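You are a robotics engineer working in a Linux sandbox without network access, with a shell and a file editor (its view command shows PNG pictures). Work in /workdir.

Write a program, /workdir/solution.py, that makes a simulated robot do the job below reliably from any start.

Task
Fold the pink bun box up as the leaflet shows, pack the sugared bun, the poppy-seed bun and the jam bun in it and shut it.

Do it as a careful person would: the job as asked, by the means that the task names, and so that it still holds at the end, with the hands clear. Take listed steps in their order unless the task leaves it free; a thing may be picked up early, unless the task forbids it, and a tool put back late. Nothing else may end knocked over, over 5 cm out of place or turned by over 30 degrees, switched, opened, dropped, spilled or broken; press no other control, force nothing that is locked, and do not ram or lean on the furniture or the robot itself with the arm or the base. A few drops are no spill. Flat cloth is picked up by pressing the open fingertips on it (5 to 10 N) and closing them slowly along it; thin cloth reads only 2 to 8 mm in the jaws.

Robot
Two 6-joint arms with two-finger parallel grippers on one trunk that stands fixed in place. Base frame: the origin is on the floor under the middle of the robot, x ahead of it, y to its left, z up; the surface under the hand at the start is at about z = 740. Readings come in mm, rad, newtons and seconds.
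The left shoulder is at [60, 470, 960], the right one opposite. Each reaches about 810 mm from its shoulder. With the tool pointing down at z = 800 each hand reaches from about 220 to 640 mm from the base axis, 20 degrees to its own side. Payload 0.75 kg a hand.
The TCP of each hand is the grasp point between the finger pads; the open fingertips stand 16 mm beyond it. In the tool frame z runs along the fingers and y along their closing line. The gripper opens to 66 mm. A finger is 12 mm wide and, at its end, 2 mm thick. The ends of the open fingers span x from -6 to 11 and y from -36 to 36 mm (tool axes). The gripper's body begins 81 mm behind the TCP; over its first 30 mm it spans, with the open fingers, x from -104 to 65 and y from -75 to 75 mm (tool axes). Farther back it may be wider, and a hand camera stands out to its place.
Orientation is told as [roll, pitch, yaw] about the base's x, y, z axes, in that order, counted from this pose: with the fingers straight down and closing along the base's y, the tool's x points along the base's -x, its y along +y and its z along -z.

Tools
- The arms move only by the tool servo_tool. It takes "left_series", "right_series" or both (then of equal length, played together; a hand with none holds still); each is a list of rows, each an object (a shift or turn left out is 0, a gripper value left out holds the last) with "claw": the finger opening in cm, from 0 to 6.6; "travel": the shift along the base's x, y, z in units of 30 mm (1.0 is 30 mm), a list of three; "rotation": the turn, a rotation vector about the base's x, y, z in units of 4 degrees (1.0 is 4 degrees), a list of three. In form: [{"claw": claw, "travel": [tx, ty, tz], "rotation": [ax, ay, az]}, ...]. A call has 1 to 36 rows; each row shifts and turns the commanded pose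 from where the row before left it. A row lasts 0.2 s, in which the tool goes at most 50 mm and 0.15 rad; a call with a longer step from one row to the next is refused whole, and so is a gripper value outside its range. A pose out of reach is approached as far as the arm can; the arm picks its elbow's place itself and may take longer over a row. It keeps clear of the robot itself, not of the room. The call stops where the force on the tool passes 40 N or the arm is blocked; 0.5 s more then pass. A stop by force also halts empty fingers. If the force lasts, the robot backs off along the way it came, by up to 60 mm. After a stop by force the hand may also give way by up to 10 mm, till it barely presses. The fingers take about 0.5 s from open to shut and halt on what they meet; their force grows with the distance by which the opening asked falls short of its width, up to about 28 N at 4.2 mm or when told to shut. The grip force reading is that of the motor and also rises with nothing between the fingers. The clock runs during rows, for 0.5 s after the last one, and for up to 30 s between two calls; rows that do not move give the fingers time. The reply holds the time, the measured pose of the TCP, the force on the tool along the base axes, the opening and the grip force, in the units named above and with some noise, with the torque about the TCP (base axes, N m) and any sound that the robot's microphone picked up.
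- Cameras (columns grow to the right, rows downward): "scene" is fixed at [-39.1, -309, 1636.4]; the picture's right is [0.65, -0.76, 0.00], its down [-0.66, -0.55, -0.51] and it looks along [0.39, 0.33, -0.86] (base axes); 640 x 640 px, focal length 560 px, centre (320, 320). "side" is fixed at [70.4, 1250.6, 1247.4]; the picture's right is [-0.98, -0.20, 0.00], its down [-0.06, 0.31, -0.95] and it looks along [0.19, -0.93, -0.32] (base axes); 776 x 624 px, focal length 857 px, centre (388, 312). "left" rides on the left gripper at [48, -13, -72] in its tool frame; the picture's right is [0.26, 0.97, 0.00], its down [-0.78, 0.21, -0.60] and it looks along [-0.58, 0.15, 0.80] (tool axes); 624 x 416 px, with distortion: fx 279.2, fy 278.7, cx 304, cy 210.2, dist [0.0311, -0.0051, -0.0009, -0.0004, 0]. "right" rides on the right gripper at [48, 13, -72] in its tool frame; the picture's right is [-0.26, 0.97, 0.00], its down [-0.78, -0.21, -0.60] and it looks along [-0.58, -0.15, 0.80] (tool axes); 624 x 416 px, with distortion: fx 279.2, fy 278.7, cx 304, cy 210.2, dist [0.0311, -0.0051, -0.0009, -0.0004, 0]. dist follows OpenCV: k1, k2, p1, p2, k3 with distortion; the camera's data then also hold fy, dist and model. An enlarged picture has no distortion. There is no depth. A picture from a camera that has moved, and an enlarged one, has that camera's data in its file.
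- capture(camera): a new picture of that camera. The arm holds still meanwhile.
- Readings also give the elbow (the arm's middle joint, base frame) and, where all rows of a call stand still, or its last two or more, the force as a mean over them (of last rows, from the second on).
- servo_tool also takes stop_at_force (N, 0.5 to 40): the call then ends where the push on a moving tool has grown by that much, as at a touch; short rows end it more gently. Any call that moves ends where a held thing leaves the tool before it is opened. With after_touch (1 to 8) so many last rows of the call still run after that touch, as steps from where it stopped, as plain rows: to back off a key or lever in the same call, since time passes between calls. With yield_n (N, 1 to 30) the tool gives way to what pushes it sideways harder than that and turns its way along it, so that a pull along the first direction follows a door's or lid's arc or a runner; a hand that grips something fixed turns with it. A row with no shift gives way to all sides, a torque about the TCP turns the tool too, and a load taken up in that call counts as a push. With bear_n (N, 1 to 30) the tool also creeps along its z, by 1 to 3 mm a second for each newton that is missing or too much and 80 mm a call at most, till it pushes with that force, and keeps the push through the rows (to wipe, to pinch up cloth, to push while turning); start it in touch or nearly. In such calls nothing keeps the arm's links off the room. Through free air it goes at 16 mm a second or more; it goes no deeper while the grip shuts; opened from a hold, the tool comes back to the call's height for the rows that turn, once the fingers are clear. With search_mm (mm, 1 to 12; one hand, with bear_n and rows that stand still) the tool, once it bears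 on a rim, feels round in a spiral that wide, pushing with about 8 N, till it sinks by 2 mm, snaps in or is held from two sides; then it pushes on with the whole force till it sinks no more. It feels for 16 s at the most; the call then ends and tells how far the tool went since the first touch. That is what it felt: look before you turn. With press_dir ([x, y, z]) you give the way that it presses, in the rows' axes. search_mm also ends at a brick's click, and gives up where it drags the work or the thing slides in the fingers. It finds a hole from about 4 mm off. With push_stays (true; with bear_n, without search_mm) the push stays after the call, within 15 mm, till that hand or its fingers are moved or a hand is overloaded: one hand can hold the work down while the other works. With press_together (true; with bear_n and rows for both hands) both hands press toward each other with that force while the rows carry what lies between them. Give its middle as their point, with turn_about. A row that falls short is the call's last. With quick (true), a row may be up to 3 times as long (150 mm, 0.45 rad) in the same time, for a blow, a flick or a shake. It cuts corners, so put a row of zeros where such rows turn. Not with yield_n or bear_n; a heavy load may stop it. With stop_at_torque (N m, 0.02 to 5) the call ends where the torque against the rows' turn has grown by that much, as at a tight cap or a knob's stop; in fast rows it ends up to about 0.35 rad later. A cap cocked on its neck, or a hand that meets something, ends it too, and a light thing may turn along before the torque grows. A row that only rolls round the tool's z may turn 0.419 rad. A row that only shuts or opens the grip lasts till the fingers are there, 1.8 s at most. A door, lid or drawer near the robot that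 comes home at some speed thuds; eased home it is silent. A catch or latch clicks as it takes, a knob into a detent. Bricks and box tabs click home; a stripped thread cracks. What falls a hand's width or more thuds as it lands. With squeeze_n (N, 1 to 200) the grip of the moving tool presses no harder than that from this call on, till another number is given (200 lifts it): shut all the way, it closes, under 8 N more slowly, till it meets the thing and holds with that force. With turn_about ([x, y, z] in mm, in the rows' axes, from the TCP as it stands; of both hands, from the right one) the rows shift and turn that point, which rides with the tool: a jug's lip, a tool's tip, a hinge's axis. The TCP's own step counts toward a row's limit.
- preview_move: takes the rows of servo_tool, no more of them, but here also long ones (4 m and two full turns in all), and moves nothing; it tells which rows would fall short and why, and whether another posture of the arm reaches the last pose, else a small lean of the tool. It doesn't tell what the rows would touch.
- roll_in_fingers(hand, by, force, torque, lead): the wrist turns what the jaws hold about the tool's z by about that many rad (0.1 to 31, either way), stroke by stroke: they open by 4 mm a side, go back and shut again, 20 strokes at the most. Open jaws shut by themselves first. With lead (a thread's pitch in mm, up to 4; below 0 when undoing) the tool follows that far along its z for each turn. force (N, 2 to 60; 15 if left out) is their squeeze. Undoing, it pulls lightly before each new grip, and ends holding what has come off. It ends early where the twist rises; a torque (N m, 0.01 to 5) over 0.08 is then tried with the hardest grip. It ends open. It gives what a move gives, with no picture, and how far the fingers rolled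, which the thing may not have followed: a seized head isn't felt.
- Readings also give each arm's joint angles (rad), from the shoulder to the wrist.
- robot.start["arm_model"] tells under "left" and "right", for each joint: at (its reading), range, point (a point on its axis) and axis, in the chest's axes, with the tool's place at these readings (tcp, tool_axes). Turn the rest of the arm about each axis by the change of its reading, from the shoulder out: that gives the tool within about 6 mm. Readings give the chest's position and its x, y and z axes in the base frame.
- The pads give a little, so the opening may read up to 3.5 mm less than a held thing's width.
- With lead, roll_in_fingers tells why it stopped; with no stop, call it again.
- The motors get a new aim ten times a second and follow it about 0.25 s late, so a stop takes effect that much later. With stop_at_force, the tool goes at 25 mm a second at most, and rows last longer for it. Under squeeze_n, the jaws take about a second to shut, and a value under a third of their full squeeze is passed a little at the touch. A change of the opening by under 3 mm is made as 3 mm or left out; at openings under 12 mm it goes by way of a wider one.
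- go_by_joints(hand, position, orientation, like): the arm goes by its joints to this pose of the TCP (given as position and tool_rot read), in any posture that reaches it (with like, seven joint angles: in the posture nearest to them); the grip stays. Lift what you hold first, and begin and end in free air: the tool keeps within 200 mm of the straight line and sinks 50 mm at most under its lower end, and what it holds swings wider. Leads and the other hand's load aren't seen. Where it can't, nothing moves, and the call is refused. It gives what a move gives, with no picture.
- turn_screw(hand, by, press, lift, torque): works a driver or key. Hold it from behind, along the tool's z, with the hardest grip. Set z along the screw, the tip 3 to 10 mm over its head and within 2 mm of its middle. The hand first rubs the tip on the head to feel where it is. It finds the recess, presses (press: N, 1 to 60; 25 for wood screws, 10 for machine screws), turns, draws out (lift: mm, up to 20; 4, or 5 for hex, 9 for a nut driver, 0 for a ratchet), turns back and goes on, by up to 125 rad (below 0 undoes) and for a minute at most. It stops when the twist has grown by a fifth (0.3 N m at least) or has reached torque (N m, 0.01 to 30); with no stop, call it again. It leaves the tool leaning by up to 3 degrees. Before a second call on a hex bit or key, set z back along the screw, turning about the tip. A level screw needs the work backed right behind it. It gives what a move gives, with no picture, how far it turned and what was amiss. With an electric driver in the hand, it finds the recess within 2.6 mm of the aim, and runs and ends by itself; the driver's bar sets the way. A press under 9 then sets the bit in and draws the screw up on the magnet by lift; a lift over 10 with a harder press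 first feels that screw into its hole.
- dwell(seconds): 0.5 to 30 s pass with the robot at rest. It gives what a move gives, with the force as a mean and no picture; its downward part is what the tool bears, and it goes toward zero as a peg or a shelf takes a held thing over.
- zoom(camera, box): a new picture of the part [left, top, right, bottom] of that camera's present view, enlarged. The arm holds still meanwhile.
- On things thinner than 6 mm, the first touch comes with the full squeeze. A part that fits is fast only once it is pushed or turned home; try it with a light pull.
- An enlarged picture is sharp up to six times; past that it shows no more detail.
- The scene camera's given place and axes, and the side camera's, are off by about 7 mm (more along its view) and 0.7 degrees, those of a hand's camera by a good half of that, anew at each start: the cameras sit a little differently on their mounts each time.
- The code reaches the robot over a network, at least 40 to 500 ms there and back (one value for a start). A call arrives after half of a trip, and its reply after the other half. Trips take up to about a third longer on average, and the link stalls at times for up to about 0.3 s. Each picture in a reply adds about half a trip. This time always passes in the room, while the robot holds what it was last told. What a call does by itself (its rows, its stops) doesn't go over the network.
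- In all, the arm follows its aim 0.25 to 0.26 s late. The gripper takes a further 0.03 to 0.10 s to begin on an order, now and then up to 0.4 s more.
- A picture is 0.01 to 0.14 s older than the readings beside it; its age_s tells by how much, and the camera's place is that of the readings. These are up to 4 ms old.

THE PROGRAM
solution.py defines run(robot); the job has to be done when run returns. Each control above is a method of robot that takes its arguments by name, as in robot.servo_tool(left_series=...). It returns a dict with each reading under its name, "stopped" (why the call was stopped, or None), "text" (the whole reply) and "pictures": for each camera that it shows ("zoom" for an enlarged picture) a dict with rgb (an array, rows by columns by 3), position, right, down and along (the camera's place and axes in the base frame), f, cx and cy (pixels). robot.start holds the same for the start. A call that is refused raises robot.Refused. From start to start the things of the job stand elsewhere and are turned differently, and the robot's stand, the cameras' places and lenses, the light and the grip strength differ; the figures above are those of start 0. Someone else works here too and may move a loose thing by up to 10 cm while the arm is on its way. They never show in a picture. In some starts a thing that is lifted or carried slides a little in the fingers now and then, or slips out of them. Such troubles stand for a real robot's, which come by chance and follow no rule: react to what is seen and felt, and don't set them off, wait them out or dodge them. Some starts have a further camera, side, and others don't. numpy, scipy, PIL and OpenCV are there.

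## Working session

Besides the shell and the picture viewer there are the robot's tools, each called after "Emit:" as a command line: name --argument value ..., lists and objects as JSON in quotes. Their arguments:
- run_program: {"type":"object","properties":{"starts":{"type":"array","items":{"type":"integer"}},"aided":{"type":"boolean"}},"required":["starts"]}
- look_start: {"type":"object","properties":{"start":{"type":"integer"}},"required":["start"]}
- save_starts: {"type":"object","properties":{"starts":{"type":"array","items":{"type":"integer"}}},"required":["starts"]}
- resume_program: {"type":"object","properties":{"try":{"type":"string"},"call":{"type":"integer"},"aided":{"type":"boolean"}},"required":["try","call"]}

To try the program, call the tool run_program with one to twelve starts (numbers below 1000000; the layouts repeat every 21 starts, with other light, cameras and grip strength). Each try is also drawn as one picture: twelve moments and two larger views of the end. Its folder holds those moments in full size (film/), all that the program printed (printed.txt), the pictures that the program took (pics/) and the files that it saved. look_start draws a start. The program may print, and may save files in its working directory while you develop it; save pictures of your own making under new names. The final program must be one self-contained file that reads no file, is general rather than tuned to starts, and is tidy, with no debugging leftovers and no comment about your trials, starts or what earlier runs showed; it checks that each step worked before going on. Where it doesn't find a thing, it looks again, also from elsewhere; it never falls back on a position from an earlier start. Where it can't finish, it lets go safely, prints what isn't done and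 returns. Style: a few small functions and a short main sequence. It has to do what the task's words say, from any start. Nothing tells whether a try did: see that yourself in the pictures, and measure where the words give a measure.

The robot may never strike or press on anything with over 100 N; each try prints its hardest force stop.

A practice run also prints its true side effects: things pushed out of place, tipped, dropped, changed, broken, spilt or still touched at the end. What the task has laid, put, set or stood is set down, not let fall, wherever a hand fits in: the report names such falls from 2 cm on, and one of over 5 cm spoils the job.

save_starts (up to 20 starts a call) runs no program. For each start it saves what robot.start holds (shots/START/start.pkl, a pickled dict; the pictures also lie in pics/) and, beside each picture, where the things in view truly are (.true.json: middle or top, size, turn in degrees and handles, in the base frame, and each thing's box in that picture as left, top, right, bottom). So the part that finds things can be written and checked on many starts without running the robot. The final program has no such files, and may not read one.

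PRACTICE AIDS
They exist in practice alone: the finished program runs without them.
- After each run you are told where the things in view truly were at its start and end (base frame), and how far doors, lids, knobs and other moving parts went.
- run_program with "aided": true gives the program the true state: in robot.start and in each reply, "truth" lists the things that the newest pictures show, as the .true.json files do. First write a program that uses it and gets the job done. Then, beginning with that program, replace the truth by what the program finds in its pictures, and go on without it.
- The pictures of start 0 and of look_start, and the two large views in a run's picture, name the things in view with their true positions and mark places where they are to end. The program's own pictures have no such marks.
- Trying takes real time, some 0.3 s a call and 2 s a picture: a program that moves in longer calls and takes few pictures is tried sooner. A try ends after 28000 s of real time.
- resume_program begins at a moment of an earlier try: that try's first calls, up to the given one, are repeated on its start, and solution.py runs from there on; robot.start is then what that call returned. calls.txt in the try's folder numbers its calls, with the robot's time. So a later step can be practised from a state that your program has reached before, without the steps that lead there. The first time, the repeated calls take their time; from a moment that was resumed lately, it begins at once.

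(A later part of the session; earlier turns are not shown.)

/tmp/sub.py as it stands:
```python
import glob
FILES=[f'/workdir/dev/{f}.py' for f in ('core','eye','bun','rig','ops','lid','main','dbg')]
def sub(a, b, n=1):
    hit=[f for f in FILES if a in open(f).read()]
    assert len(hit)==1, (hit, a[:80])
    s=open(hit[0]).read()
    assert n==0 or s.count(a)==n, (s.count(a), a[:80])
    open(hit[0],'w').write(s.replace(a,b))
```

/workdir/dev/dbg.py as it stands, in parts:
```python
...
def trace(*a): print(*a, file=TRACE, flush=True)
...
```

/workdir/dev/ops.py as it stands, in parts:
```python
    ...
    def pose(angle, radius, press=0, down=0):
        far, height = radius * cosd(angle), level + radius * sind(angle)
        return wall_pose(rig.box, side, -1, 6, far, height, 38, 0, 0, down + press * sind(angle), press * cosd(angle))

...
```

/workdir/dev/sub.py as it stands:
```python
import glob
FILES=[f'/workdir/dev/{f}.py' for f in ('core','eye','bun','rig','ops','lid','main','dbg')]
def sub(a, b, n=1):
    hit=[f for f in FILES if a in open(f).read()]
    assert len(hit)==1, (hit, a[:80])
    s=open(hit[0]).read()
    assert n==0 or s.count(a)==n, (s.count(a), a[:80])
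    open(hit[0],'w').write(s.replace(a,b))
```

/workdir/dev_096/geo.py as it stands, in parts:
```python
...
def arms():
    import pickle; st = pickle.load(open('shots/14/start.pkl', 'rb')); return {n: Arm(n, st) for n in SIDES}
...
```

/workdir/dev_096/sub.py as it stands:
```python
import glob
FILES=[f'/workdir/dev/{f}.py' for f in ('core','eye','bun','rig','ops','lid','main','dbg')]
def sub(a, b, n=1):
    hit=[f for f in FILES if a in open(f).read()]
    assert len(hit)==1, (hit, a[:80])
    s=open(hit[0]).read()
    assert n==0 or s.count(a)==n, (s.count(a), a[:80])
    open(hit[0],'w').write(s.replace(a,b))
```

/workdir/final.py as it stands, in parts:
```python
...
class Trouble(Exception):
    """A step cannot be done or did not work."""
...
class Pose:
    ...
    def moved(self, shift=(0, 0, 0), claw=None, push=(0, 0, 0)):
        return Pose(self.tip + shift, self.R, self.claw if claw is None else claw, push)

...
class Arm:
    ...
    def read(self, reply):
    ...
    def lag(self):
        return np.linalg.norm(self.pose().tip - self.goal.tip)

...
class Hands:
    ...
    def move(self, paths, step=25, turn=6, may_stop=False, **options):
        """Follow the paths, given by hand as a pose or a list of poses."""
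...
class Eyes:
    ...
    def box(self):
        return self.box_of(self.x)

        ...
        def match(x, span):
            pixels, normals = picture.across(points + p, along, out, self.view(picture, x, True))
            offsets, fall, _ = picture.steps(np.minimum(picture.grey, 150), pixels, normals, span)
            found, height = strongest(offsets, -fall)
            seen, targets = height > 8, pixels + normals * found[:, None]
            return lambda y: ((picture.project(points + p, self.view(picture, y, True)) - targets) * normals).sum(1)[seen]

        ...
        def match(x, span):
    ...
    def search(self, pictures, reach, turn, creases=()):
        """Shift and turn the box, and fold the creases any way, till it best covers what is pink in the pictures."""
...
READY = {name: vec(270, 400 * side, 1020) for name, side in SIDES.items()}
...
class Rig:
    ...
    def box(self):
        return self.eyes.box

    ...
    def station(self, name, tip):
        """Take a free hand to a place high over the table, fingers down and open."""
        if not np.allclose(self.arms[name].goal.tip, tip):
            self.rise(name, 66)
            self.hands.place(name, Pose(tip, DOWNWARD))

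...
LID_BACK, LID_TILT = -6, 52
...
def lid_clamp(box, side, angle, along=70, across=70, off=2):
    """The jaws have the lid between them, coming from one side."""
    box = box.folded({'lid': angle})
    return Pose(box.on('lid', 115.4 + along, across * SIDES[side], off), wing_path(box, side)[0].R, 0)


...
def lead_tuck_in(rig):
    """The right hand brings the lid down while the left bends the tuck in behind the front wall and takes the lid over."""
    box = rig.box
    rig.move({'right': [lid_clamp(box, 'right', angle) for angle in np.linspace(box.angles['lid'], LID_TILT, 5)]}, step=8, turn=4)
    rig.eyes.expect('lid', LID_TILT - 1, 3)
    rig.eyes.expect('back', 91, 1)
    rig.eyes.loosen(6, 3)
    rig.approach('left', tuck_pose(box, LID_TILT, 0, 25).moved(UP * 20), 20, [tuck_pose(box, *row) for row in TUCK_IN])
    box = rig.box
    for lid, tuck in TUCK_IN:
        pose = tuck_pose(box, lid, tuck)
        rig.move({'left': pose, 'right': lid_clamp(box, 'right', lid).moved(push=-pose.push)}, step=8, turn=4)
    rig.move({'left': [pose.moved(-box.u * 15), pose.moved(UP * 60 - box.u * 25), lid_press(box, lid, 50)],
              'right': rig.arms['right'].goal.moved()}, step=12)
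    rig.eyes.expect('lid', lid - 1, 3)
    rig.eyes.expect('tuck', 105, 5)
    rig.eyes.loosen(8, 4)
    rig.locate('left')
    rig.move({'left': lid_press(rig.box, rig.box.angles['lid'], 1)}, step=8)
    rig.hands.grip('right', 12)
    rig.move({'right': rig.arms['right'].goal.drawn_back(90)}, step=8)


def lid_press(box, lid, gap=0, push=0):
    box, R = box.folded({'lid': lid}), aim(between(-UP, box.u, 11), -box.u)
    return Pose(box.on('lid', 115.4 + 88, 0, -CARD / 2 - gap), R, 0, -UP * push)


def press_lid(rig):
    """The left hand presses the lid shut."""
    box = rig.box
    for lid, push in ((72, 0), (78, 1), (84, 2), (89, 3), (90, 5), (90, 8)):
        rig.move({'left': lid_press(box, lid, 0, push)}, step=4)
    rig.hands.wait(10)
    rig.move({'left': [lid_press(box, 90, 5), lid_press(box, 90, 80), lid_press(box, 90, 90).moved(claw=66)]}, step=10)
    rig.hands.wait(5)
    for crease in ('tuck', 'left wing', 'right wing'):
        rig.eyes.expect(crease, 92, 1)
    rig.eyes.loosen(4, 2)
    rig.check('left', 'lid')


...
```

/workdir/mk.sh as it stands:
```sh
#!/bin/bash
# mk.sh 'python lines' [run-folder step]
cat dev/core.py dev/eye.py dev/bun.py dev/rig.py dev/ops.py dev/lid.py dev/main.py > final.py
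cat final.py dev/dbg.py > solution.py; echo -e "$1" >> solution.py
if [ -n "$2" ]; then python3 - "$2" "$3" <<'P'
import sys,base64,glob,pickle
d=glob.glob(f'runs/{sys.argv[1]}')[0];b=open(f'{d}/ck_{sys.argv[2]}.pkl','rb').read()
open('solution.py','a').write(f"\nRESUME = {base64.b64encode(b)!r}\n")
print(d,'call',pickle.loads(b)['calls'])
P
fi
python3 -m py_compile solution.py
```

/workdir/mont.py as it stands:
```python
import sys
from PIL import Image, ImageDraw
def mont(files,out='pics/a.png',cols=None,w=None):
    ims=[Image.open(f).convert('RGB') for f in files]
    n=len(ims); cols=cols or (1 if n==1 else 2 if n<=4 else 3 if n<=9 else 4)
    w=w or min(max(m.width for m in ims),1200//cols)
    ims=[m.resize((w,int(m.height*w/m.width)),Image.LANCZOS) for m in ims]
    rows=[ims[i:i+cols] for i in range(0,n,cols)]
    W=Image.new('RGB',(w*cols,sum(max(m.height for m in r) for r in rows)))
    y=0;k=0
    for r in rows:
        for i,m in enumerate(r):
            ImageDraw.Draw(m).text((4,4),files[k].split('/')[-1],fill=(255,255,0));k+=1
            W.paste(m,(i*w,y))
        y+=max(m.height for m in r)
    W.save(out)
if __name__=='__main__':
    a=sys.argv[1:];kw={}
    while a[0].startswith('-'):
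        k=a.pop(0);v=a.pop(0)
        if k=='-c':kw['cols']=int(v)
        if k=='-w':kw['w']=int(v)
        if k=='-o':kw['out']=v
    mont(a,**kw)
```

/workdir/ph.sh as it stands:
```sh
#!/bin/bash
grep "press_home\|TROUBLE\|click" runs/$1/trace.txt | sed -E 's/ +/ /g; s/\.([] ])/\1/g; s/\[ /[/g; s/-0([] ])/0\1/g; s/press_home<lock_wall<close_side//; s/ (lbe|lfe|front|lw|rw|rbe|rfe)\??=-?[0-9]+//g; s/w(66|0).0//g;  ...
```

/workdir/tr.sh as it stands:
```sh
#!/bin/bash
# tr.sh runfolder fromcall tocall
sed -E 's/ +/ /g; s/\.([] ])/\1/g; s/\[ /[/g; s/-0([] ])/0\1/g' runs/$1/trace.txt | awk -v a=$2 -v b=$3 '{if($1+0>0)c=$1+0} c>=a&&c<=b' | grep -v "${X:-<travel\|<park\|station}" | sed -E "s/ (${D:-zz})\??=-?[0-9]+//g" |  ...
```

```bash
cd /workdir; D='lbe|lfe|rbe|rfe|lo|lt|li|ro|rt|ri|front' X='settle' W=230 ./tr.sh 102_start186 800 850; ls runs/102_start186/v*
```

```text
 801 look<check<fold_wings<shut_lid left True 87 / 110 s10 err[4 -1 1] lw-5 lt+4 rt-5 ri+6
 801 look<check<fold_wings<shut_lid scene True 132 / 155 s2 err[3 1 1] lt+4 rt-5 ri+6
 802 lead_tuck_in<shut_lid r tip[2 -71 107] off[2 -1 1] F[0 1 0] w4.5 | [355 47 745] -4 t2 back?=89 lid=48 lw=96 rw=172
 803 rise<travel<approach l tip[33 163 191] off[1 0 0] F[0 0 0] w65.8 | [355 47 744] -4 t2 back=91 lid=48 lw=96 rw=172
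 807 look<locate<approach<lead_tuck_in left False 6 / 82 s56 err[6 -19 -9] tuck+4 rt-5 ri+4
 808 look<locate<approach<lead_tuck_in scene True 90 / 146 s28 err[-1 -21 2] tuck+4 rt-5 ri+4
 809 lead_tuck_in<shut_lid l tip[-54 -10 154] off[5 0 2] F[1 0 1] w0.0 r tip[-8 -67 105] off[-3 3 2] F[-1 2 1] w4.2 | [318 61 761] 20 t11 back=91 lid=54 tuck=-3 lw=96 rw=172
 810 lead_tuck_in<shut_lid l tip[-55 -10 147] off[10 0 4] F[2 4 1] w0.0 r tip[-9 -67 103] off[-4 3 0] F[0 1 1] w4.5 | [316 59 759] 21 t10 back=91 lid=55 lw=96 rw=172
 811 lead_tuck_in<shut_lid l tip[-59 -11 140] off[10 -1 6] F[2 -2 5] w0.0 r tip[-10 -67 101] off[-5 3 -2] F[-1 0 0] w4.9 | [316 54 754] 23 t7 back=91 lid=56 tuck=10 lw=96 rw=172
 812 lead_tuck_in<shut_lid l tip[-59 -11 132] off[10 -1 8] F[2 5 6] w0.0 r tip[-8 -69 100] off[-3 1 -3] F[-1 0 0] w5.9 | [318 44 744] 24 t2 back=91 lid=55 tuck=14 lw=96 rw=172
 813 lead_tuck_in<shut_lid l tip[-60 -13 125] off[8 -3 10] F[1 4 6] w0.0 r tip[-7 -71 97] off[-2 -1 -6] F[1 1 1] w6.6 | [322 40 741] 24 t0 back=91 lid=57 tuck=16 lw=96 rw=172
 814 lead_tuck_in<shut_lid l tip[-60 -14 118] off[5 -4 11] F[-1 2 9] w0.0 r tip[-6 -72 96] off[-1 -2 -7] F[0 -1 0] w6.6 | [324 40 741] 24 t0 back=91 lid=58 tuck=41 lw=96 rw=172
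 815 lead_tuck_in<shut_lid l tip[-58 -16 114] off[2 -6 14] F[-2 3 11] w0.0 r tip[-4 -74 94] off[1 -4 -9] F[3 -1 -2] w7.0 | [328 38 741] 24 t0 back=91 lid=60 tuck=40 lw=96 rw=172
 816 lead_tuck_in<shut_lid l tip[-55 -19 111] off[-1 -9 16] F[-4 2 14] w0.0 r tip[-1 -77 93] off[4 -7 -10] F[2 -3 -3] w7.7 | [334 35 743] 23 t1 back=91 lid=63 tuck=37 lw=96 rw=172
 817 lead_tuck_in<shut_lid l tip[-52 -22 108] off[-5 -12 18] F[-5 0 16] w0.0 r tip[3 -80 92] off[8 -10 -11] F[3 -4 -4] w8.0 | [340 33 743] 23 t1 back=91 lid=65 tuck=36 lw=96 rw=172
 818 lead_tuck_in<shut_lid l tip[-51 -22 108] off[-8 -12 19] F[-7 2 14] w0.0 r tip[3 -81 91] off[8 -11 -12] F[5 -2 -4] w8.0 | [340 33 743] 22 t1 back=91 lid=65 tuck=36 lw=96 rw=172
 819 lead_tuck_in<shut_lid l tip[-52 -23 99] off[-8 -13 17] F[-6 -2 12] w0.0 r tip[2 -82 84] off[9 -12 -15] F[7 0 -6] w7.7 | [342 34 742] 22 t1 back=91 lid=70 tuck=31 lw=96 rw=172
 820 lead_tuck_in<shut_lid l tip[-52 -24 97] off[-6 -14 22] F[-6 2 15] w0.0 r tip[1 -84 83] off[11 -14 -11] F[6 -2 -3] w7.3 | [345 32 743] 20 t1 back=91 lid=71 tuck=29 lw=96 rw=172
 821 lead_tuck_in<shut_lid l tip[-51 -24 95] off[-3 -14 27] F[-5 0 20] w0.0 r tip[1 -85 81] off[14 -15 -10] F[5 -3 0] w5.9 | [345 32 741] 20 t0 back=91 lid=71 tuck=30 lw=96 rw=172
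 822 lead_tuck_in<shut_lid l tip[-50 -24 95] off[0 -14 33] F[-7 7 28] w0.0 r tip[2 -85 80] off[15 -15 -5] F[5 -6 0] w5.2 | [345 32 741] 20 t0 back=91 lid=72 tuck=31 lw=96 rw=172
 823 lead_tuck_in<shut_lid l tip[-13 0 141] off[-1 0 -1] F[-1 -1 0] w0.0 r tip[-13 -71 88] off[1 -1 2] F[0 1 1] w4.5 | [325 51 750] 20 t5 back=91 lid=68 tuck=20 lw=96 rw=172
 824 look<locate<lead_tuck_in<shut_lid left True 64 / 102 s25 err[3 1 -1] tuck+85 rt-4 ri+4
 825 lead_tuck_in<shut_lid l tip[-22 -1 104] off[5 -1 3] F[1 0 2] w0.0 | [325 50 749] 20 t5 back=91 lid=68 tuck=20 lw=96 rw=172
 826 grip<lead_tuck_in<shut_lid r tip[-15 -77 88] off[2 -1 2] F[0 0 1] w10.8 | [325 44 741] 21 t0 back=91 lid=64 tuck=20 lw=96 rw=164
 827 lead_tuck_in<shut_lid r tip[-47 -160 92] off[0 1 1] F[0 1 -1] w10.5 | [324 -45 741] 18 t0 back?=91 lid=61 tuck?=20 lw=96 rw=166
 828 press_lid<shut_lid l tip[-29 -1 91] off[2 -1 2] F[0 4 0] w0.0 | [325 -45 742] 18 t1 back?=91 lid?=61 tuck?=20 lw=96 rw=171
 829 press_lid<shut_lid l tip[-30 -2 87] off[3 -2 6] F[0 1 6] w0.0 | [328 -48 745] 19 t2 back?=91 lid?=61 tuck?=20 lw=96 rw=172
 830 press_lid<shut_lid l tip[-30 -4 86] off[5 -4 14] F[1 5 14] w0.0 | [328 -49 744] 19 t2 back?=91 lid?=61 tuck?=20 lw=96 rw=172
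 831 press_lid<shut_lid l tip[-30 -5 85] off[6 -5 21] F[-1 13 21] w0.0 | [328 -49 743] 19 t1 back?=91 lid?=61 tuck?=20 lw=96 rw=172
 832 press_lid<shut_lid l tip[-30 -5 85] off[6 -5 23] F[-1 9 27] w0.0 | [329 -49 743] 19 t1 back?=91 lid?=61 tuck?=20 lw=96 rw=172
 833 press_lid<shut_lid l tip[-30 -6 84] off[6 -6 22] F[-1 11 28] w0.0 | [329 -50 743] 19 t1 back?=91 lid?=61 tuck?=20 lw=96 rw=172
 835 press_lid<shut_lid l tip[-36 -1 152] off[2 -1 0] F[0 -3 0] w65.8 | [324 -46 741] 20 t0 back?=91 lid=63 tuck=20 lw=96 rw=164
 SEARCH<check 838 1s [320 44 15] err[-4 90 -5] lid+29 tuck+72 lw-4 lt+4 rw-72 rt-4 ri+4
 838 look<check<press_lid<shut_lid left False 7 / 95 s19 err[-4 90 -5] lid+29 tuck+72 lw-4 lt+4 rw-72 rt-4 ri+4
 838 look<check<press_lid<shut_lid scene False 6 / 149 s68 err[-4 90 -5] lid+29 tuck+72 lw-4 lt+4 rw-72 rt-4 ri+4
 TROUBLE 838 check<press_lid<shut_lid the lid does not stay folded | [324 -46 741] 20 t0 back?=91 lid=62 tuck=20 lw=96 rw=164
 841 rise<station<park l tip[-36 -1 152] off[1 -1 0] F[-1 -1 0] w65.8 | [324 -46 741] 20 t0 back?=91 lid=62 tuck=20 lw=96 rw=164
 843 rise<station<park l tip[60 347 281] off[1 -1 1] F[0 0 -1] w65.8 | [324 -46 741] 20 t0 back=91 lid=62 tuck=20 lw=96 rw=164
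 845 rise<station<park r tip[-41 -164 110] off[7 -3 17] F[-3 -1 15] w64.0 | [323 -45 741] 20 t0 back=91 lid=45 tuck=20 lw=96 rw=127
 847 rise<station<park r tip[-201 -409 282] off[2 0 2] F[2 1 1] w66.1 | [412 -236 741] 6 t0 back?=91 lid=35 tuck=18 lw=95 rw=103
runs/102_start186/v01_66left.png
runs/102_start186/v02_560right.png
runs/102_start186/v03_575left.png
runs/102_start186/v04_634right.png
runs/102_start186/v05_646left.png
runs/102_start186/v06_794left.png
runs/102_start186/v07_807left.png
runs/102_start186/v08_838left.png
runs/102_start186/v09_838scene.png
runs/102_start186/v10_trouble.png
runs/102_start186/v11_863left.png
runs/102_start186/v12_863right.png
runs/102_start186/v13_trouble.png
runs/102_start186/v14_trouble.png
```

```bash
cd /workdir; D='lbe|lfe|rbe|rfe|lo|lt|li|ro|rt|ri|front' X='settle' W=230 ./tr.sh 102_start185 862 903;  D='lbe|lfe|rbe|rfe|front' X='settle\|park' W=230 ./tr.sh 102_start192 400 422
```

```text
 864 look<locate<approach<lead_tuck_in left False 10 / 58 s40 err[4 -18 -6] 
 865 look<locate<approach<lead_tuck_in scene True 104 / 116 s14 err[5 -9 -3] 
 866 lead_tuck_in<shut_lid l tip[-52 -11 155] off[4 -1 1] F[3 -4 1] w0.0 r tip[-4 -67 106] off[-2 3 1] F[0 0 0] w4.8 | [328 89 752] 8 t6 back=91 lid=51 lw=97 rw=172
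 867 lead_tuck_in<shut_lid l tip[-57 -10 147] off[4 0 1] F[3 -4 3] w0.0 r tip[-7 -68 104] off[-4 2 0] F[-3 -1 0] w4.8 | [326 87 751] 9 t5 back=91 lid=52 tuck=9 lw=97 rw=172
 868 lead_tuck_in<shut_lid l tip[-59 -9 142] off[6 1 6] F[1 1 3] w0.0 r tip[-7 -68 103] off[-5 2 -1] F[-1 1 1] w5.2 | [325 84 747] 10 t4 back=91 lid=52 tuck=14 lw=97 rw=172
 869 lead_tuck_in<shut_lid l tip[-61 -10 133] off[5 0 7] F[-1 7 4] w0.0 r tip[-7 -69 103] off[-4 1 -2] F[1 0 0] w5.2 | [326 82 746] 10 t2 back=91 lid=52 tuck=33 lw=97 rw=172
 870 lead_tuck_in<shut_lid l tip[-61 -10 123] off[4 0 6] F[0 3 5] w0.0 r tip[-6 -69 102] off[-3 1 -3] F[-1 -2 0] w5.5 | [327 76 741] 10 t0 back=91 lid=52 tuck=48 lw=97 rw=172
 871 lead_tuck_in<shut_lid l tip[-57 -12 118] off[5 -2 8] F[-2 1 8] w0.0 r tip[-3 -72 100] off[0 -2 -4] F[3 2 0] w5.9 | [331 75 741] 10 t0 back=91 lid=54 tuck=63 lw=97 rw=172
 872 lead_tuck_in<shut_lid l tip[-56 -13 108] off[2 -3 5] F[-2 2 4] w0.0 r tip[-1 -72 103] off[1 -2 -1] F[0 -2 0] w5.2 | [334 75 741] 7 t0 back=91 lid=51 tuck=93 lw=97 rw=172
 873 lead_tuck_in<shut_lid l tip[-52 -14 97] off[0 -4 0] F[-1 -2 1] w0.0 r tip[1 -70 105] off[4 0 0] F[3 1 0] w4.8 | [342 80 745] 2 t2 back=91 lid=50 tuck=101 lw=97 rw=172
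 874 lead_tuck_in<shut_lid l tip[-44 -13 91] off[0 -3 -1] F[-3 0 -1] w0.0 r tip[1 -70 105] off[3 0 0] F[1 -1 0] w4.4 | [343 80 745] 1 t2 back=91 lid=50 tuck=114 lw=97 rw=172
 875 lead_tuck_in<shut_lid l tip[-44 -13 91] off[-3 -3 0] F[-3 0 0] w0.0 r tip[0 -70 106] off[3 0 1] F[2 -1 0] w4.4 | [344 81 746] 1 t3 back=91 lid=50 tuck=114 lw=97 rw=172
 876 lead_tuck_in<shut_lid l tip[-43 -11 85] off[0 -1 0] F[-4 1 -1] w0.0 r tip[0 -71 102] off[5 -1 1] F[3 0 -1] w4.4 | [346 80 747] 0 t3 back=91 lid=54 tuck=114 lw=97 rw=172
 877 lead_tuck_in<shut_lid l tip[-43 -11 78] off[1 -1 1] F[-3 2 0] w0.0 r tip[-3 -72 97] off[5 -2 1] F[4 0 0] w4.4 | [347 79 747] 0 t3 back=91 lid=58 tuck=114 lw=97 rw=172
 878 lead_tuck_in<shut_lid l tip[-43 -10 73] off[3 0 2] F[-3 1 1] w0.0 r tip[-5 -73 94] off[5 -3 2] F[3 0 0] w4.4 | [347 78 747] 0 t3 back=91 lid=62 tuck=114 lw=97 rw=172
 879 lead_tuck_in<shut_lid l tip[-45 -10 65] off[4 0 1] F[-3 2 0] w0.0 r tip[-8 -72 89] off[4 -2 1] F[2 -2 0] w4.4 | [345 78 746] 0 t3 back=91 lid=66 tuck=113 lw=97 rw=172
 880 lead_tuck_in<shut_lid l tip[-8 0 145] off[0 0 2] F[0 1 0] w0.0 r tip[-12 -69 88] off[0 1 0] F[1 0 1] w4.4 | [340 80 744] 1 t2 back=91 lid=66 tuck=104 lw=97 rw=172
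 881 look<locate<lead_tuck_in<shut_lid left True 56 / 68 s1 err[-2 0 1] 
 882 lead_tuck_in<shut_lid l tip[-23 -2 101] off[3 -2 2] F[2 -3 1] w0.0 | [340 78 742] 1 t1 back=91 lid=66 tuck=104 lw=97 rw=172
 883 grip<lead_tuck_in<shut_lid r tip[-12 -72 89] off[0 2 1] F[0 0 0] w11.8 | [340 78 741] 1 t0 back=91 lid=66 tuck=105 lw=97 rw=168
 884 lead_tuck_in<shut_lid r tip[-26 -161 95] off[2 1 2] F[1 0 0] w11.5 | [339 77 741] 1 t0 back=91 lid=66 tuck=105 lw=97 rw=103
 885 press_lid<shut_lid l tip[-27 0 93] off[2 0 2] F[-2 4 -1] w0.0 | [339 78 741] 1 t0 back=91 lid=72 tuck=103 lw=97 rw=103
 886 press_lid<shut_lid l tip[-29 -1 83] off[3 -1 0] F[-1 -1 -1] w0.0 | [338 78 741] 1 t0 back=91 lid=78 tuck=100 lw=97 rw=103
 887 press_lid<shut_lid l tip[-31 1 74] off[2 1 1] F[-1 2 0] w0.0 | [338 79 741] 1 t0 back=91 lid=84 tuck=95 lw=97 rw=98
 888 press_lid<shut_lid l tip[-32 1 64] off[2 1 -2] F[-1 1 0] w0.0 | [338 79 741] 1 t0 back=91 lid=90 tuck=90 lw=97 rw=92
 889 press_lid<shut_lid l tip[-33 1 63] off[1 1 -1] F[0 2 0] w0.0 | [338 79 741] 1 t0 back=91 lid=91 tuck=89 lw=97 rw=92
 890 press_lid<shut_lid l tip[-34 2 62] off[0 2 -2] F[1 -1 3] w0.0 | [337 80 741] 1 t0 back=91 lid=91 tuck=89 lw=97 rw=91
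 892 press_lid<shut_lid l tip[-33 -2 156] off[1 -2 2] F[2 -4 0] w65.9 | [337 80 741] 1 t0 back=91 lid=91 tuck=89 lw?=97 rw=91
 SEARCH<check 895 1s [336 80 1] err[-1 0 0] lt+5
 895 look<check<press_lid<shut_lid left True 81 / 84 s0 err[-1 1 0] lt+5
 895 look<check<press_lid<shut_lid scene True 159 / 160 s0 err[-1 1 0] lt+5
 896 rise<station<park l tip[-33 -1 154] off[0 0 0] F[-1 3 0] w65.9 | [337 80 741] 1 t0 back=91 lid=91 tuck=89 lw?=97 rw=91
 898 rise<station<park l tip[-60 321 281] off[1 1 1] F[2 0 0] w65.9 | [337 80 741] 1 t0 back=91 lid=91 tuck=89 lw?=97 rw=91
 900 rise<station<park r tip[-23 -163 95] off[0 0 0] F[0 1 0] w65.9 | [337 80 741] 1 t0 back=91 lid=91 tuck=89 lw?=97 rw=91
 TROUBLE 901 REFUSED it found no way there; nothing moved | [337 80 741] 1 t0 back=91 lid=91 tuck=89 lw?=97 rw=91
 405 hold<crease_side l tip[7 77 4] off[-1 1 0] F[-3 0 27] w14.2 | [364 206 741] -1 t0 ri?=16
 413 look<locate<approach<crease_inner right True 94 / 99 s4 err[-6 2 0] 
 MOVED 414 sugared bun [379 -98 762] [380 -94 762]
 MOVED 414 poppy-seed bun [460 -124 762] [461 -121 762]
 MOVED 414 bun platter [460 -124 745] [461 -121 745]
 MOVED 419 sugared bun [381 -93 762] [382 -86 762]
 MOVED 419 poppy-seed bun [461 -121 762] [462 -116 762]
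 419 crease_inner<crease_side r tip[9 -138 4] off[3 -1 -3] F[-2 -4 7] w0.0 | [366 206 741] -1 t0 rt=24 ri=156
 421 crease_inner<crease_side r tip[5 -191 91] off[-1 -2 -8] F[1 3 -1] w66.1 | [366 206 741] -1 t0 rt=11 ri=92
 SEARCH<check 423 1s [362 209 -1] err[-4 3 0] ri+4
```

```bash
cd /workdir; export D='lbe|lfe|rbe|rfe|lo|lt|li|ro|rt|ri|front'; for a in "186 797 808" "185 856 865"; do set -- $a; X=zzz W=200 ./tr.sh 102_start$1 $2 $3; done; for s in 183 184 187 188 189 190 191 192 201 203; do grep -B4 "look<locate<approach<lead_tuck_in" runs/102_start$s/trace.txt | sed -E 's/ +/ /g; s/\.([] ])/\1/g; s/\[ /[/g' | grep -o "^ [0-9]* [a-z_]*\|| \[[^]]*\] [-0-9]* t[0-9]*\|left [TF].*\]" | tr '\n' ' '; echo; done;  python3 mont.py -c 2 runs/102_start186/v07_807left.png runs/102_start186/v10_trouble.png
```

```text
 797 roll_wing<fold_wings<shut_lid l tip[64 72 131] off[2 2 -2] F[-3 1 -1] w8.8 | [344 47 744] -2 t4 back?=89 lid=-3 lw=167 rw=172
 799 fold_wings<shut_lid l tip[41 160 133] off[3 0 0] F[2 0 -1] w65.8 | [344 47 744] -3 t4 back?=89 lid=-3 lw=96 rw=172
 SEARCH<check 801 1s [345 50 -4] err[1 3 -1] lt+4 rt-5 ri+5
 801 look<check<fold_wings<shut_lid left True 87 / 110 s10 err[4 -1 1] lw-5 lt+4 rt-5 ri+6
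 801 look<check<fold_wings<shut_lid scene True 132 / 155 s2 err[3 1 1] lt+4 rt-5 ri+6
 802 lead_tuck_in<shut_lid r tip[2 -71 107] off[2 -1 1] F[0 1 0] w4.5 | [355 47 745] -4 t2 back?=89 lid=48 lw=96 rw=172
 803 rise<travel<approach l tip[33 163 191] off[1 0 0] F[0 0 0] w65.8 | [355 47 744] -4 t2 back=91 lid=48 lw=96 rw=172
 805 settle<travel<approach l tip[-37 -13 198] off[0 -3 2] F[0 -2 -1] w0.0 | [341 67 767] 7 t14 back=91 lid=50 tuck=-4 lw=96 rw=172
 806 settle<travel<approach l tip[-37 -11 196] off[0 -1 0] F[1 -3 0] w0.0 | [341 67 767] 7 t14 back=91 lid=50 tuck=-4 lw=96 rw=172
 807 look<locate<approach<lead_tuck_in left False 6 / 82 s56 err[6 -19 -9] tuck+4 rt-5 ri+4
 808 look<locate<approach<lead_tuck_in scene True 90 / 146 s28 err[-1 -21 2] tuck+4 rt-5 ri+4
 856 lead_tuck_in<shut_lid r tip[0 -68 106] off[1 2 1] F[1 0 1] w4.4 | [343 72 744] -3 t2 back?=89 lid=49 lw=97 rw=172
 857 rise<travel<approach l tip[31 161 190] off[1 1 -1] F[0 1 -1] w65.9 | [343 71 744] -3 t2 back=91 lid=49 lw=97 rw=172
 859 settle<travel<approach l tip[-35 -11 193] off[4 -1 -2] F[2 -3 0] w0.0 | [335 85 759] 4 t10 back=91 lid=50 tuck=-3 lw=97 rw=172
 860 settle<travel<approach l tip[-37 -10 193] off[1 0 -2] F[0 0 0] w0.0 | [335 85 759] 4 t10 back=91 lid=50 tuck=-3 lw=97 rw=172
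 861 settle<travel<approach l tip[-38 -10 193] off[1 0 -2] F[-2 2 -2] w0.0 | [335 85 759] 4 t10 back=91 lid=50 tuck=-3 lw=97 rw=172
 862 settle<travel<approach l tip[-38 -11 194] off[1 -1 -1] F[2 -3 1] w0.0 | [335 85 759] 4 t10 back=91 lid=50 tuck=-3 lw=97 rw=172
 863 settle<travel<approach l tip[-38 -9 196] off[1 1 1] F[-1 2 -1] w0.0 | [335 85 759] 4 t10 back=91 lid=50 tuck=-3 lw=97 rw=172
 864 look<locate<approach<lead_tuck_in left False 10 / 58 s40 err[4 -18 -6] 
 865 look<locate<approach<lead_tuck_in scene True 104 / 116 s14 err[5 -9 -3] 
 808 settle | [352 57 745] -2 t2  809 settle | [352 57 745] -2 t2  810 settle | [352 57 744] -2 t2  811 settle | [352 57 744] -2 t2  812 look left True 48 / 58 s2 err[-4 1 1] 
 793 lead_tuck_in | [349 47 742] -4 t1  794 rise | [349 47 742] -4 t0  796 settle | [346 51 747] 0 t3  797 settle | [346 51 747] 0 t3  798 look left False 29 / 54 s6 err[1 -3 -2]  799 look 
 821 lead_tuck_in | [359 50 742] -6 t1  822 rise | [359 50 742] -6 t1  824 settle | [363 49 743] -6 t1  825 settle | [363 49 743] -6 t1  826 look left True 56 / 60 s2 err[-5 1 0] 
 802 lead_tuck_in | [348 51 744] -3 t2  803 rise | [348 51 744] -3 t2  805 settle | [346 59 752] 0 t6  806 settle | [346 59 752] 0 t6  807 look left False 21 / 58 s24 err[1 -9 -2]  808 look 
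 793 rise | [348 61 744] 0 t1  795 settle | [345 69 752] 3 t6  796 settle | [345 69 752] 3 t6  797 settle | [345 69 752] 3 t6  798 look left False 23 / 48 s18 err[4 -12 -2]  799 look 
 795 settle | [355 52 748] -1 t4  796 settle | [355 52 747] -1 t3  797 settle | [355 52 747] -1 t3  798 settle | [355 52 747] -1 t3  799 look left False 30 / 54 s9 err[-4 -6 -1]  800 look 
 869 settle | [355 61 751] -1 t5  870 settle | [355 61 750] -1 t5  871 settle | [355 60 750] -1 t5  872 settle | [355 60 750] -1 t5  873 look left False 29 / 63 s13 err[-5 -8 -0]  874 look 
 926 settle | [343 74 747] 0 t3  927 settle | [343 74 747] 0 t3  928 settle | [343 74 747] 0 t3  929 settle | [343 74 747] 0 t3  930 look left False 24 / 48 s4 err[-5 -6 -2]  931 look 
 861 lead_tuck_in | [355 40 743] -3 t1  862 rise | [355 40 743] -3 t1  864 settle | [355 45 748] -2 t4  865 settle | [355 45 748] -2 t4  866 look left True 33 / 55 s14 err[-3 -0 2] 
 754 settle | [352 54 742] -4 t1  755 settle | [352 54 742] -4 t1  756 settle | [352 54 742] -4 t1  757 settle | [352 54 742] -3 t1  758 look left True 62 / 65 s1 err[-0 -2 0] 
```

View /workdir/pics/a.png

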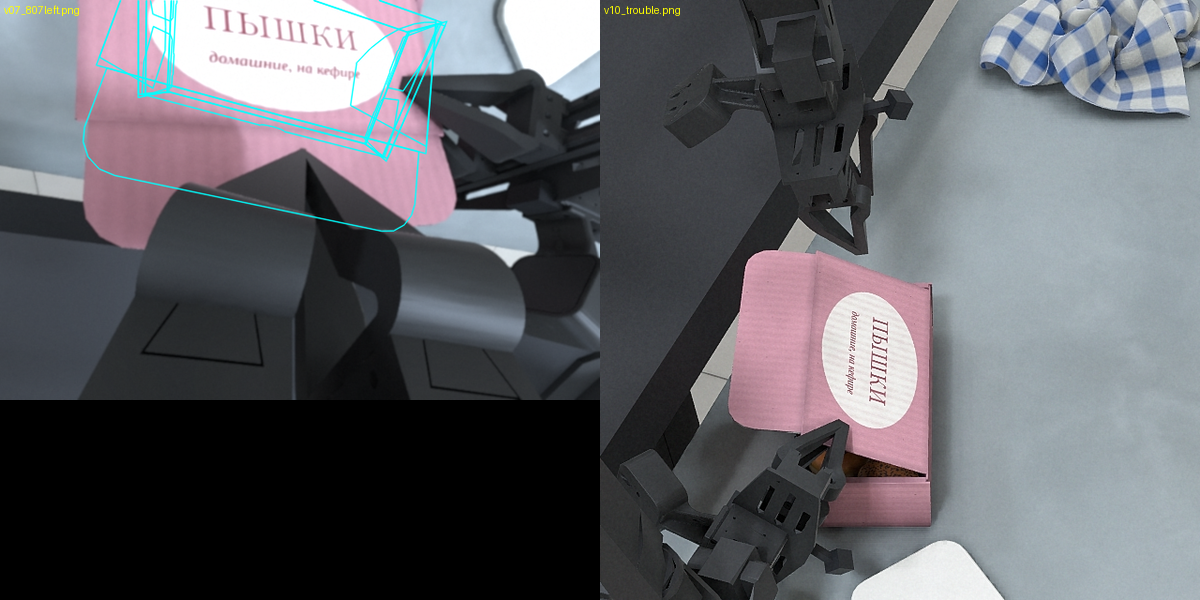

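```bash
cd /workdir; cat > dev/bump.py <<'E'
import re,glob,sys,collections
for f in sorted(sum((glob.glob(f'runs/{r}*/trace.txt') for r in sys.argv[1:]),[])):
    prev=None
    for l in open(f):
        m=re.match(r' (\d+) (\S+) .*\| \[ *(\S+) +(\S+) +(\S+) *\] (\S+) t(\d+)(.*)',l)
        if not m: continue
        cur=(int(m[1]),m[2],[float(m[k]) for k in (3,4,5,6,7)],{a:int(b) for a,b in re.findall(r'(\w+)\??=(-?\d+)',m[8])},set(re.findall(r'(\w+)\?=',m[8])))
        if prev and (prev[1].startswith('rise') or 'let_go' in prev[1] or cur[1].startswith(('rise','settle<travel'))) and not cur[1].startswith('grip') and cur[1].startswith(('rise','settle<travel','let_go')):
            d=[round(a-b) for a,b in zip(cur[2],prev[2])]
            da={k:(prev[3].get(k,0),cur[3].get(k,0)) for k in {*cur[3],*prev[3]} if abs(cur[3].get(k,0)-prev[3].get(k,0))>6 and k not in prev[4]}
            if max(map(abs,d))>3 or da: print(f[5:17],prev[0],prev[1][:22],'>',cur[0],cur[1][:22],d,da)
        prev=cur
E
python3 dev/bump.py 102 | cut -c1-170 | head -70
```

```text
102_start183 617 rise<station<park > 619 let_go<park [1, 4, 0, 1, 0] {}
102_start184 794 rise<travel<approach > 796 settle<travel<approach [-3, 4, 5, 4, 3] {}
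102_start185 224 rise<station<park > 226 let_go<park [2, 4, 0, 0, 0] {}
102_start185 857 rise<travel<approach > 859 settle<travel<approach [-8, 14, 15, 7, 8] {}
102_start186 803 rise<travel<approach > 805 settle<travel<approach [-14, 20, 23, 11, 12] {}
102_start186 843 rise<station<park > 845 rise<station<park [-1, 1, 0, 0, 0] {'lid': (62, 45), 'rw': (164, 127)}
102_start186 845 rise<station<park > 847 rise<station<park [89, -191, 0, -14, 0] {'lid': (45, 35), 'rw': (127, 103)}
102_start187 822 rise<travel<approach > 824 settle<travel<approach [4, -1, 1, 0, 0] {}
102_start188 803 rise<travel<approach > 805 settle<travel<approach [-2, 8, 8, 3, 4] {}
102_start189 793 rise<travel<approach > 795 settle<travel<approach [-3, 8, 8, 3, 5] {}
102_start190 792 rise<travel<approach > 794 settle<travel<approach [-3, 4, 5, 3, 3] {}
102_start191 866 rise<travel<approach > 868 settle<travel<approach [-3, 6, 7, 2, 3] {}
102_start192 923 rise<travel<approach > 925 settle<travel<approach [-5, 5, 5, 3, 2] {}
102_start201 862 rise<travel<approach > 864 settle<travel<approach [0, 5, 5, 1, 3] {}
102_start203 752 rise<travel<approach > 754 settle<travel<approach [4, -1, 0, 0, 1] {}
```

```bash
cd /workdir; sed -n 898,912p runs/102_start185/calls.txt; X=zzz W=150 ./tr.sh 102_start185 900 922; grep -c REFUSED runs/09[3-9]*/log.txt runs/10*/log.txt | grep -v ":0"; grep -h REFUSED runs/09[3-9]*/log.txt | cut -c1-150 | head -20
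```

```text
898 1725.7 s servo_tool
899 1728.8 s go_by_joints
900 1730.7 s servo_tool
901 1731.2 s capture
902 1731.4 s zoom
903 1733.0 s servo_tool
904 1737.2 s go_by_joints
905 1738.5 s servo_tool
906 1741.7 s go_by_joints
907 1744.8 s go_by_joints
908 1746.3 s go_by_joints
909 1746.5 s capture
910 1747.9 s servo_tool
911 1749.4 s go_by_joints
912 1750.7 s servo_tool
 900 rise<station<park r tip[-23 -163 95] off[0 0 0] F[0 1 0] w65.9 | [337 80 741] 1 t0 front=89 back=91 lid=91 tuck=89 lw?=97 lbe?=90 lfe?=90 lo?=90 
 TROUBLE 901 REFUSED it found no way there; nothing moved | [337 80 741] 1 t0 front=89 back=91 lid=91 tuck=89 lw?=97 lbe?=90 lfe?=90 lo?=90 lt?=85 li?
 904 rise<station<park r tip[-23 -164 95] off[1 0 0] F[2 0 -2] w65.9 | [337 80 741] 1 t0 front=89 back=91 lid=91 tuck=89 lw?=97 lbe?=90 lfe?=90 lo?=90
 906 rise<station<park r tip[-75 -480 280] off[0 -1 0] F[-1 0 -1] w65.9 | [337 80 741] 1 t0 front?=89 back?=91 lid?=91 tuck?=89 lw?=97 lbe?=90 lfe?=90
 911 rise<station<park l tip[-44 121 261] off[1 0 1] F[0 0 -1] w65.9 | [337 80 741] 1 t0 front=89 back=91 lid=91 tuck=89 lw=97 lbe=90 lfe=90 lo=90 lt=
 913 rise<station<park l tip[-60 320 281] off[0 0 1] F[0 -1 1] w65.9 | [337 80 741] 1 t0 front=89 back=91 lid=91 tuck=89 lw=97 lbe=90 lfe=90 lo=90 lt=
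 918 rise<station<park r tip[-47 -119 261] off[2 0 1] F[3 4 1] w65.9 | [337 80 741] 1 t0 front=89 back=91 lid=91 tuck=89 lw?=97 lbe?=90 lfe?=90 lo?=90
 920 rise<station<park r tip[-74 -479 281] off[1 0 1] F[0 0 1] w65.9 | [337 80 741] 1 t0 front?=89 back?=91 lid?=91 tuck?=89 lw?=97 lbe?=90 lfe?=90 lo
 SEARCH<review 922 2s [336 80 1] err[-1 0 0] 
 922 look<review left True 100 / 102 s0 err[-1 1 0] 
 922 look<review right True 102 / 105 s7 err[-1 0 0] 
 922 look<review scene True 175 / 177 s0 err[0 0 0] 
OK 14 c=922 t=1767 [337 80 741] 1 t0 front?=89 back?=91 lid?=91 tuck?=89 lw?=97 lbe?=90 lfe?=90 lo?=90 lt?=85 li?=94 rw?=91 rbe?=90 rfe?=90 ro?=90 rt?
runs/098_start177/log.txt:2
runs/102_start185/log.txt:1
  TROUBLE 1042 REFUSED it found no way there; nothing moved | [353.  52. 743.] 1 t2 front=90 back=89 lid=-4 lbe?=90 lfe?=90 lo?=90 lt=91 li?=88 rw=172
  TROUBLE 1115 REFUSED it found no way there; nothing moved | [351.  49. 744.] 1 t3 front=90 back=89 lid=-3 lbe?=90 lfe?=90 lo?=90 lt=90 li?=89 rw=172
```

```bash
cd /workdir; cat > /tmp/e.py <<'E'
exec(open('/workdir/dev/sub.py').read())
sub("""    box = rig.box
    rig.move({'right': [lid_clamp(box, 'right', angle) for angle in np.linspace(box.angles['lid'], LID_TILT, 5)]}""",
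"""    box = rig.box
    rig.station('left', READY['left'])
    rig.move({'right': [lid_clamp(box, 'right', angle) for angle in np.linspace(box.angles['lid'], LID_TILT, 5)]}""")
sub("""lid).moved(push=-pose.push)}, step=8, turn=4)
""", """lid).moved(push=-pose.push)}, step=8, turn=4)
        if rig.arms['left'].lag() > 16:
            raise Trouble('the tuck does not bend in')
""")
sub("""        rig.move({'left': lid_press(box, lid, 0, push)}, step=4)
""", """        rig.move({'left': lid_press(box, lid, 0, push)}, step=4)
        if rig.arms['left'].lag() > 16:
            raise Trouble('the lid does not go down')
""")
E
python3 /tmp/e.py; ./mk.sh 'MAX_TROUBLES = 6' 102_start186 13; for s in 183 184 187 188 189 190 191 192 201 203; do grep "lead_tuck_in<shut_lid l\|press_lid<shut_lid l" runs/102_start$s/trace.txt | python3 -c "
import sys,re,math
print(' '.join(str(round(math.hypot(*map(float,re.search(r'off\[([^]]*)',l)[1].split())))) for l in sys.stdin))"; done
```

```text
runs/102_start186 call 769Traceback (most recent call last):
  File "<string>", line 3, in <module>
    print(' '.join(str(round(math.hypot(*map(float,re.search(r'off\[([^]]*)',l)[1].split())))) for l in sys.stdin))
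          ~~~~~~~~^^^^^^^^^^^^^^^^^^^^^^^^^^^^^^^^^^^^^^^^^^^^^^^^^^^^^^^^^^^^^^^^^^^^^^^^^^^^^^^^^^^^^^^^^^^^^^^^
  File "<string>", line 3, in <genexpr>
    print(' '.join(str(round(math.hypot(*map(float,re.search(r'off\[([^]]*)',l)[1].split())))) for l in sys.stdin))
                                                   ~~~~~~~~~~~~~~~~~~~~~~~~~~~~^^^
TypeError: 'NoneType' object is not subscriptable
Traceback (most recent call last):
  File "<string>", line 3, in <module>
    print(' '.join(str(round(math.hypot(*map(float,re.search(r'off\[([^]]*)',l)[1].split())))) for l in sys.stdin))
          ~~~~~~~~^^^^^^^^^^^^^^^^^^^^^^^^^^^^^^^^^^^^^^^^^^^^^^^^^^^^^^^^^^^^^^^^^^^^^^^^^^^^^^^^^^^^^^^^^^^^^^^^
  File "<string>", line 3, in <genexpr>
    print(' '.join(str(round(math.hypot(*map(float,re.search(r'off\[([^]]*)',l)[1].split())))) for l in sys.stdin))
                                                   ~~~~~~~~~~~~~~~~~~~~~~~~~~~~^^^
TypeError: 'NoneType' object is not subscriptable
Traceback (most recent call last):
  File "<string>", line 3, in <module>
    print(' '.join(str(round(math.hypot(*map(float,re.search(r'off\[([^]]*)',l)[1].split())))) for l in sys.stdin))
          ~~~~~~~~^^^^^^^^^^^^^^^^^^^^^^^^^^^^^^^^^^^^^^^^^^^^^^^^^^^^^^^^^^^^^^^^^^^^^^^^^^^^^^^^^^^^^^^^^^^^^^^^
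  File "<string>", line 3, in <genexpr>
    print(' '.join(str(round(math.hypot(*map(float,re.search(r'off\[([^]]*)',l)[1].split())))) for l in sys.stdin))
                                                   ~~~~~~~~~~~~~~~~~~~~~~~~~~~~^^^
TypeError: 'NoneType' object is not subscriptable
Traceback (most recent call last):
  File "<string>", line 3, in <module>
    print(' '.join(str(round(math.hypot(*map(float,re.search(r'off\[([^]]*)',l)[1].split())))) for l in sys.stdin))
          ~~~~~~~~^^^^^^^^^^^^^^^^^^^^^^^^^^^^^^^^^^^^^^^^^^^^^^^^^^^^^^^^^^^^^^^^^^^^^^^^^^^^^^^^^^^^^^^^^^^^^^^^
  File "<string>", line 3, in <genexpr>
    print(' '.join(str(round(math.hypot(*map(float,re.search(r'off\[([^]]*)',l)[1].split())))) for l in sys.stdin))
                                                   ~~~~~~~~~~~~~~~~~~~~~~~~~~~~^^^
TypeError: 'NoneType' object is not subscriptable
Traceback (most recent call last):
  File "<string>", line 3, in <module>
    print(' '.join(str(round(math.hypot(*map(float,re.search(r'off\[([^]]*)',l)[1].split())))) for l in sys.stdin))
          ~~~~~~~~^^^^^^^^^^^^^^^^^^^^^^^^^^^^^^^^^^^^^^^^^^^^^^^^^^^^^^^^^^^^^^^^^^^^^^^^^^^^^^^^^^^^^^^^^^^^^^^^
  File "<string>", line 3, in <genexpr>
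    print(' '.join(str(round(math.hypot(*map(float,re.search(r'off\[([^]]*)',l)[1].split())))) for l in sys.stdin))
                                                   ~~~~~~~~~~~~~~~~~~~~~~~~~~~~^^^
TypeError: 'NoneType' object is not subscriptable
Traceback (most recent call last):
  File "<string>", line 3, in <module>
    print(' '.join(str(round(math.hypot(*map(float,re.search(r'off\[([^]]*)',l)[1].split())))) for l in sys.stdin))
          ~~~~~~~~^^^^^^^^^^^^^^^^^^^^^^^^^^^^^^^^^^^^^^^^^^^^^^^^^^^^^^^^^^^^^^^^^^^^^^^^^^^^^^^^^^^^^^^^^^^^^^^^
  File "<string>", line 3, in <genexpr>
    print(' '.join(str(round(math.hypot(*map(float,re.search(r'off\[([^]]*)',l)[1].split())))) for l in sys.stdin))
                                                   ~~~~~~~~~~~~~~~~~~~~~~~~~~~~^^^
TypeError: 'NoneType' object is not subscriptable
Traceback (most recent call last):
  File "<string>", line 3, in <module>
    print(' '.join(str(round(math.hypot(*map(float,re.search(r'off\[([^]]*)',l)[1].split())))) for l in sys.stdin))
          ~~~~~~~~^^^^^^^^^^^^^^^^^^^^^^^^^^^^^^^^^^^^^^^^^^^^^^^^^^^^^^^^^^^^^^^^^^^^^^^^^^^^^^^^^^^^^^^^^^^^^^^^
  File "<string>", line 3, in <genexpr>
    print(' '.join(str(round(math.hypot(*map(float,re.search(r'off\[([^]]*)',l)[1].split())))) for l in sys.stdin))
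                                                   ~~~~~~~~~~~~~~~~~~~~~~~~~~~~^^^
TypeError: 'NoneType' object is not subscriptable
Traceback (most recent call last):
  File "<string>", line 3, in <module>
    print(' '.join(str(round(math.hypot(*map(float,re.search(r'off\[([^]]*)',l)[1].split())))) for l in sys.stdin))
          ~~~~~~~~^^^^^^^^^^^^^^^^^^^^^^^^^^^^^^^^^^^^^^^^^^^^^^^^^^^^^^^^^^^^^^^^^^^^^^^^^^^^^^^^^^^^^^^^^^^^^^^^
  File "<string>", line 3, in <genexpr>
    print(' '.join(str(round(math.hypot(*map(float,re.search(r'off\[([^]]*)',l)[1].split())))) for l in sys.stdin))
                                                   ~~~~~~~~~~~~~~~~~~~~~~~~~~~~^^^
TypeError: 'NoneType' object is not subscriptable
Traceback (most recent call last):
  File "<string>", line 3, in <module>
    print(' '.join(str(round(math.hypot(*map(float,re.search(r'off\[([^]]*)',l)[1].split())))) for l in sys.stdin))
          ~~~~~~~~^^^^^^^^^^^^^^^^^^^^^^^^^^^^^^^^^^^^^^^^^^^^^^^^^^^^^^^^^^^^^^^^^^^^^^^^^^^^^^^^^^^^^^^^^^^^^^^^
  File "<string>", line 3, in <genexpr>
    print(' '.join(str(round(math.hypot(*map(float,re.search(r'off\[([^]]*)',l)[1].split())))) for l in sys.stdin))
                                                   ~~~~~~~~~~~~~~~~~~~~~~~~~~~~^^^
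TypeError: 'NoneType' object is not subscriptable
Traceback (most recent call last):
  File "<string>", line 3, in <module>
    print(' '.join(str(round(math.hypot(*map(float,re.search(r'off\[([^]]*)',l)[1].split())))) for l in sys.stdin))
          ~~~~~~~~^^^^^^^^^^^^^^^^^^^^^^^^^^^^^^^^^^^^^^^^^^^^^^^^^^^^^^^^^^^^^^^^^^^^^^^^^^^^^^^^^^^^^^^^^^^^^^^^
  File "<string>", line 3, in <genexpr>
    print(' '.join(str(round(math.hypot(*map(float,re.search(r'off\[([^]]*)',l)[1].split())))) for l in sys.stdin))
                                                   ~~~~~~~~~~~~~~~~~~~~~~~~~~~~^^^
TypeError: 'NoneType' object is not subscriptable
```

```bash
cd /workdir; cat > dev/lagstat.py <<'E'
import sys,re,math,glob
for f in sorted(glob.glob(f'runs/{sys.argv[1]}*/trace.txt')):
    print(f[5:17],*(round(math.hypot(*map(float,m[1].split()))) for l in open(f) if (m:=re.match(r' \d+ (?:lead_tuck_in|press_lid)<shut_lid l tip\[[^]]*\] off\[([^]]*)',l))))
E
python3 dev/lagstat.py 102;  ./mk.sh 'MAX_TROUBLES = 6'
```

```text
102_start183 3 6 5 5 5 3 5 1 1 1 2 3 5 4 2 6 3 2 2 3 2 2 2
102_start184 4 5 7 6 6 5 4 2 1 2 3 4 6 5 2 5 4 3 4 3 2 2 3
102_start185 4 4 9 9 7 10 6 4 3 4 1 2 4 4 2 4 3 3 2 3 2 3 3
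102_start186 5 11 12 13 13 13 15 18 22 24 23 27 31 36 1 6 3 7 15 22 24 24 2
102_start187 4 7 6 5 4 4 1 2 1 1 1 4 4 5 1 6 5 2 3 3 2 2 2
102_start188 4 5 7 7 6 6 5 4 2 5 1 1 2 3 1 4 3 2 1 2 1 1 2
102_start189 3 4 6 6 6 6 4 3 1 3 1 1 2 5 1 2 2 2 1 4 2 2 0
102_start190 3 4 5 4 4 5 5 3 1 1 1 3 5 5 2 5 3 2 2 2 2 2 1
102_start191 2 3 4 4 4 3 3 2 1 2 1 3 4 4 1 4 2 1 2 2 2 2 3
102_start192 2 3 4 3 4 3 4 3 1 2 3 4 3 4 1 4 2 2 2 3 1 1 1
102_start201 2 5 6 5 6 4 2 2 2 1 3 4 3 5 2 4 3 3 3 3 1 1 1
102_start203 2 4 5 2 3 3 3 0 2 2 4 4 5 5 1 4 1 1 4 3 1 1 2
```

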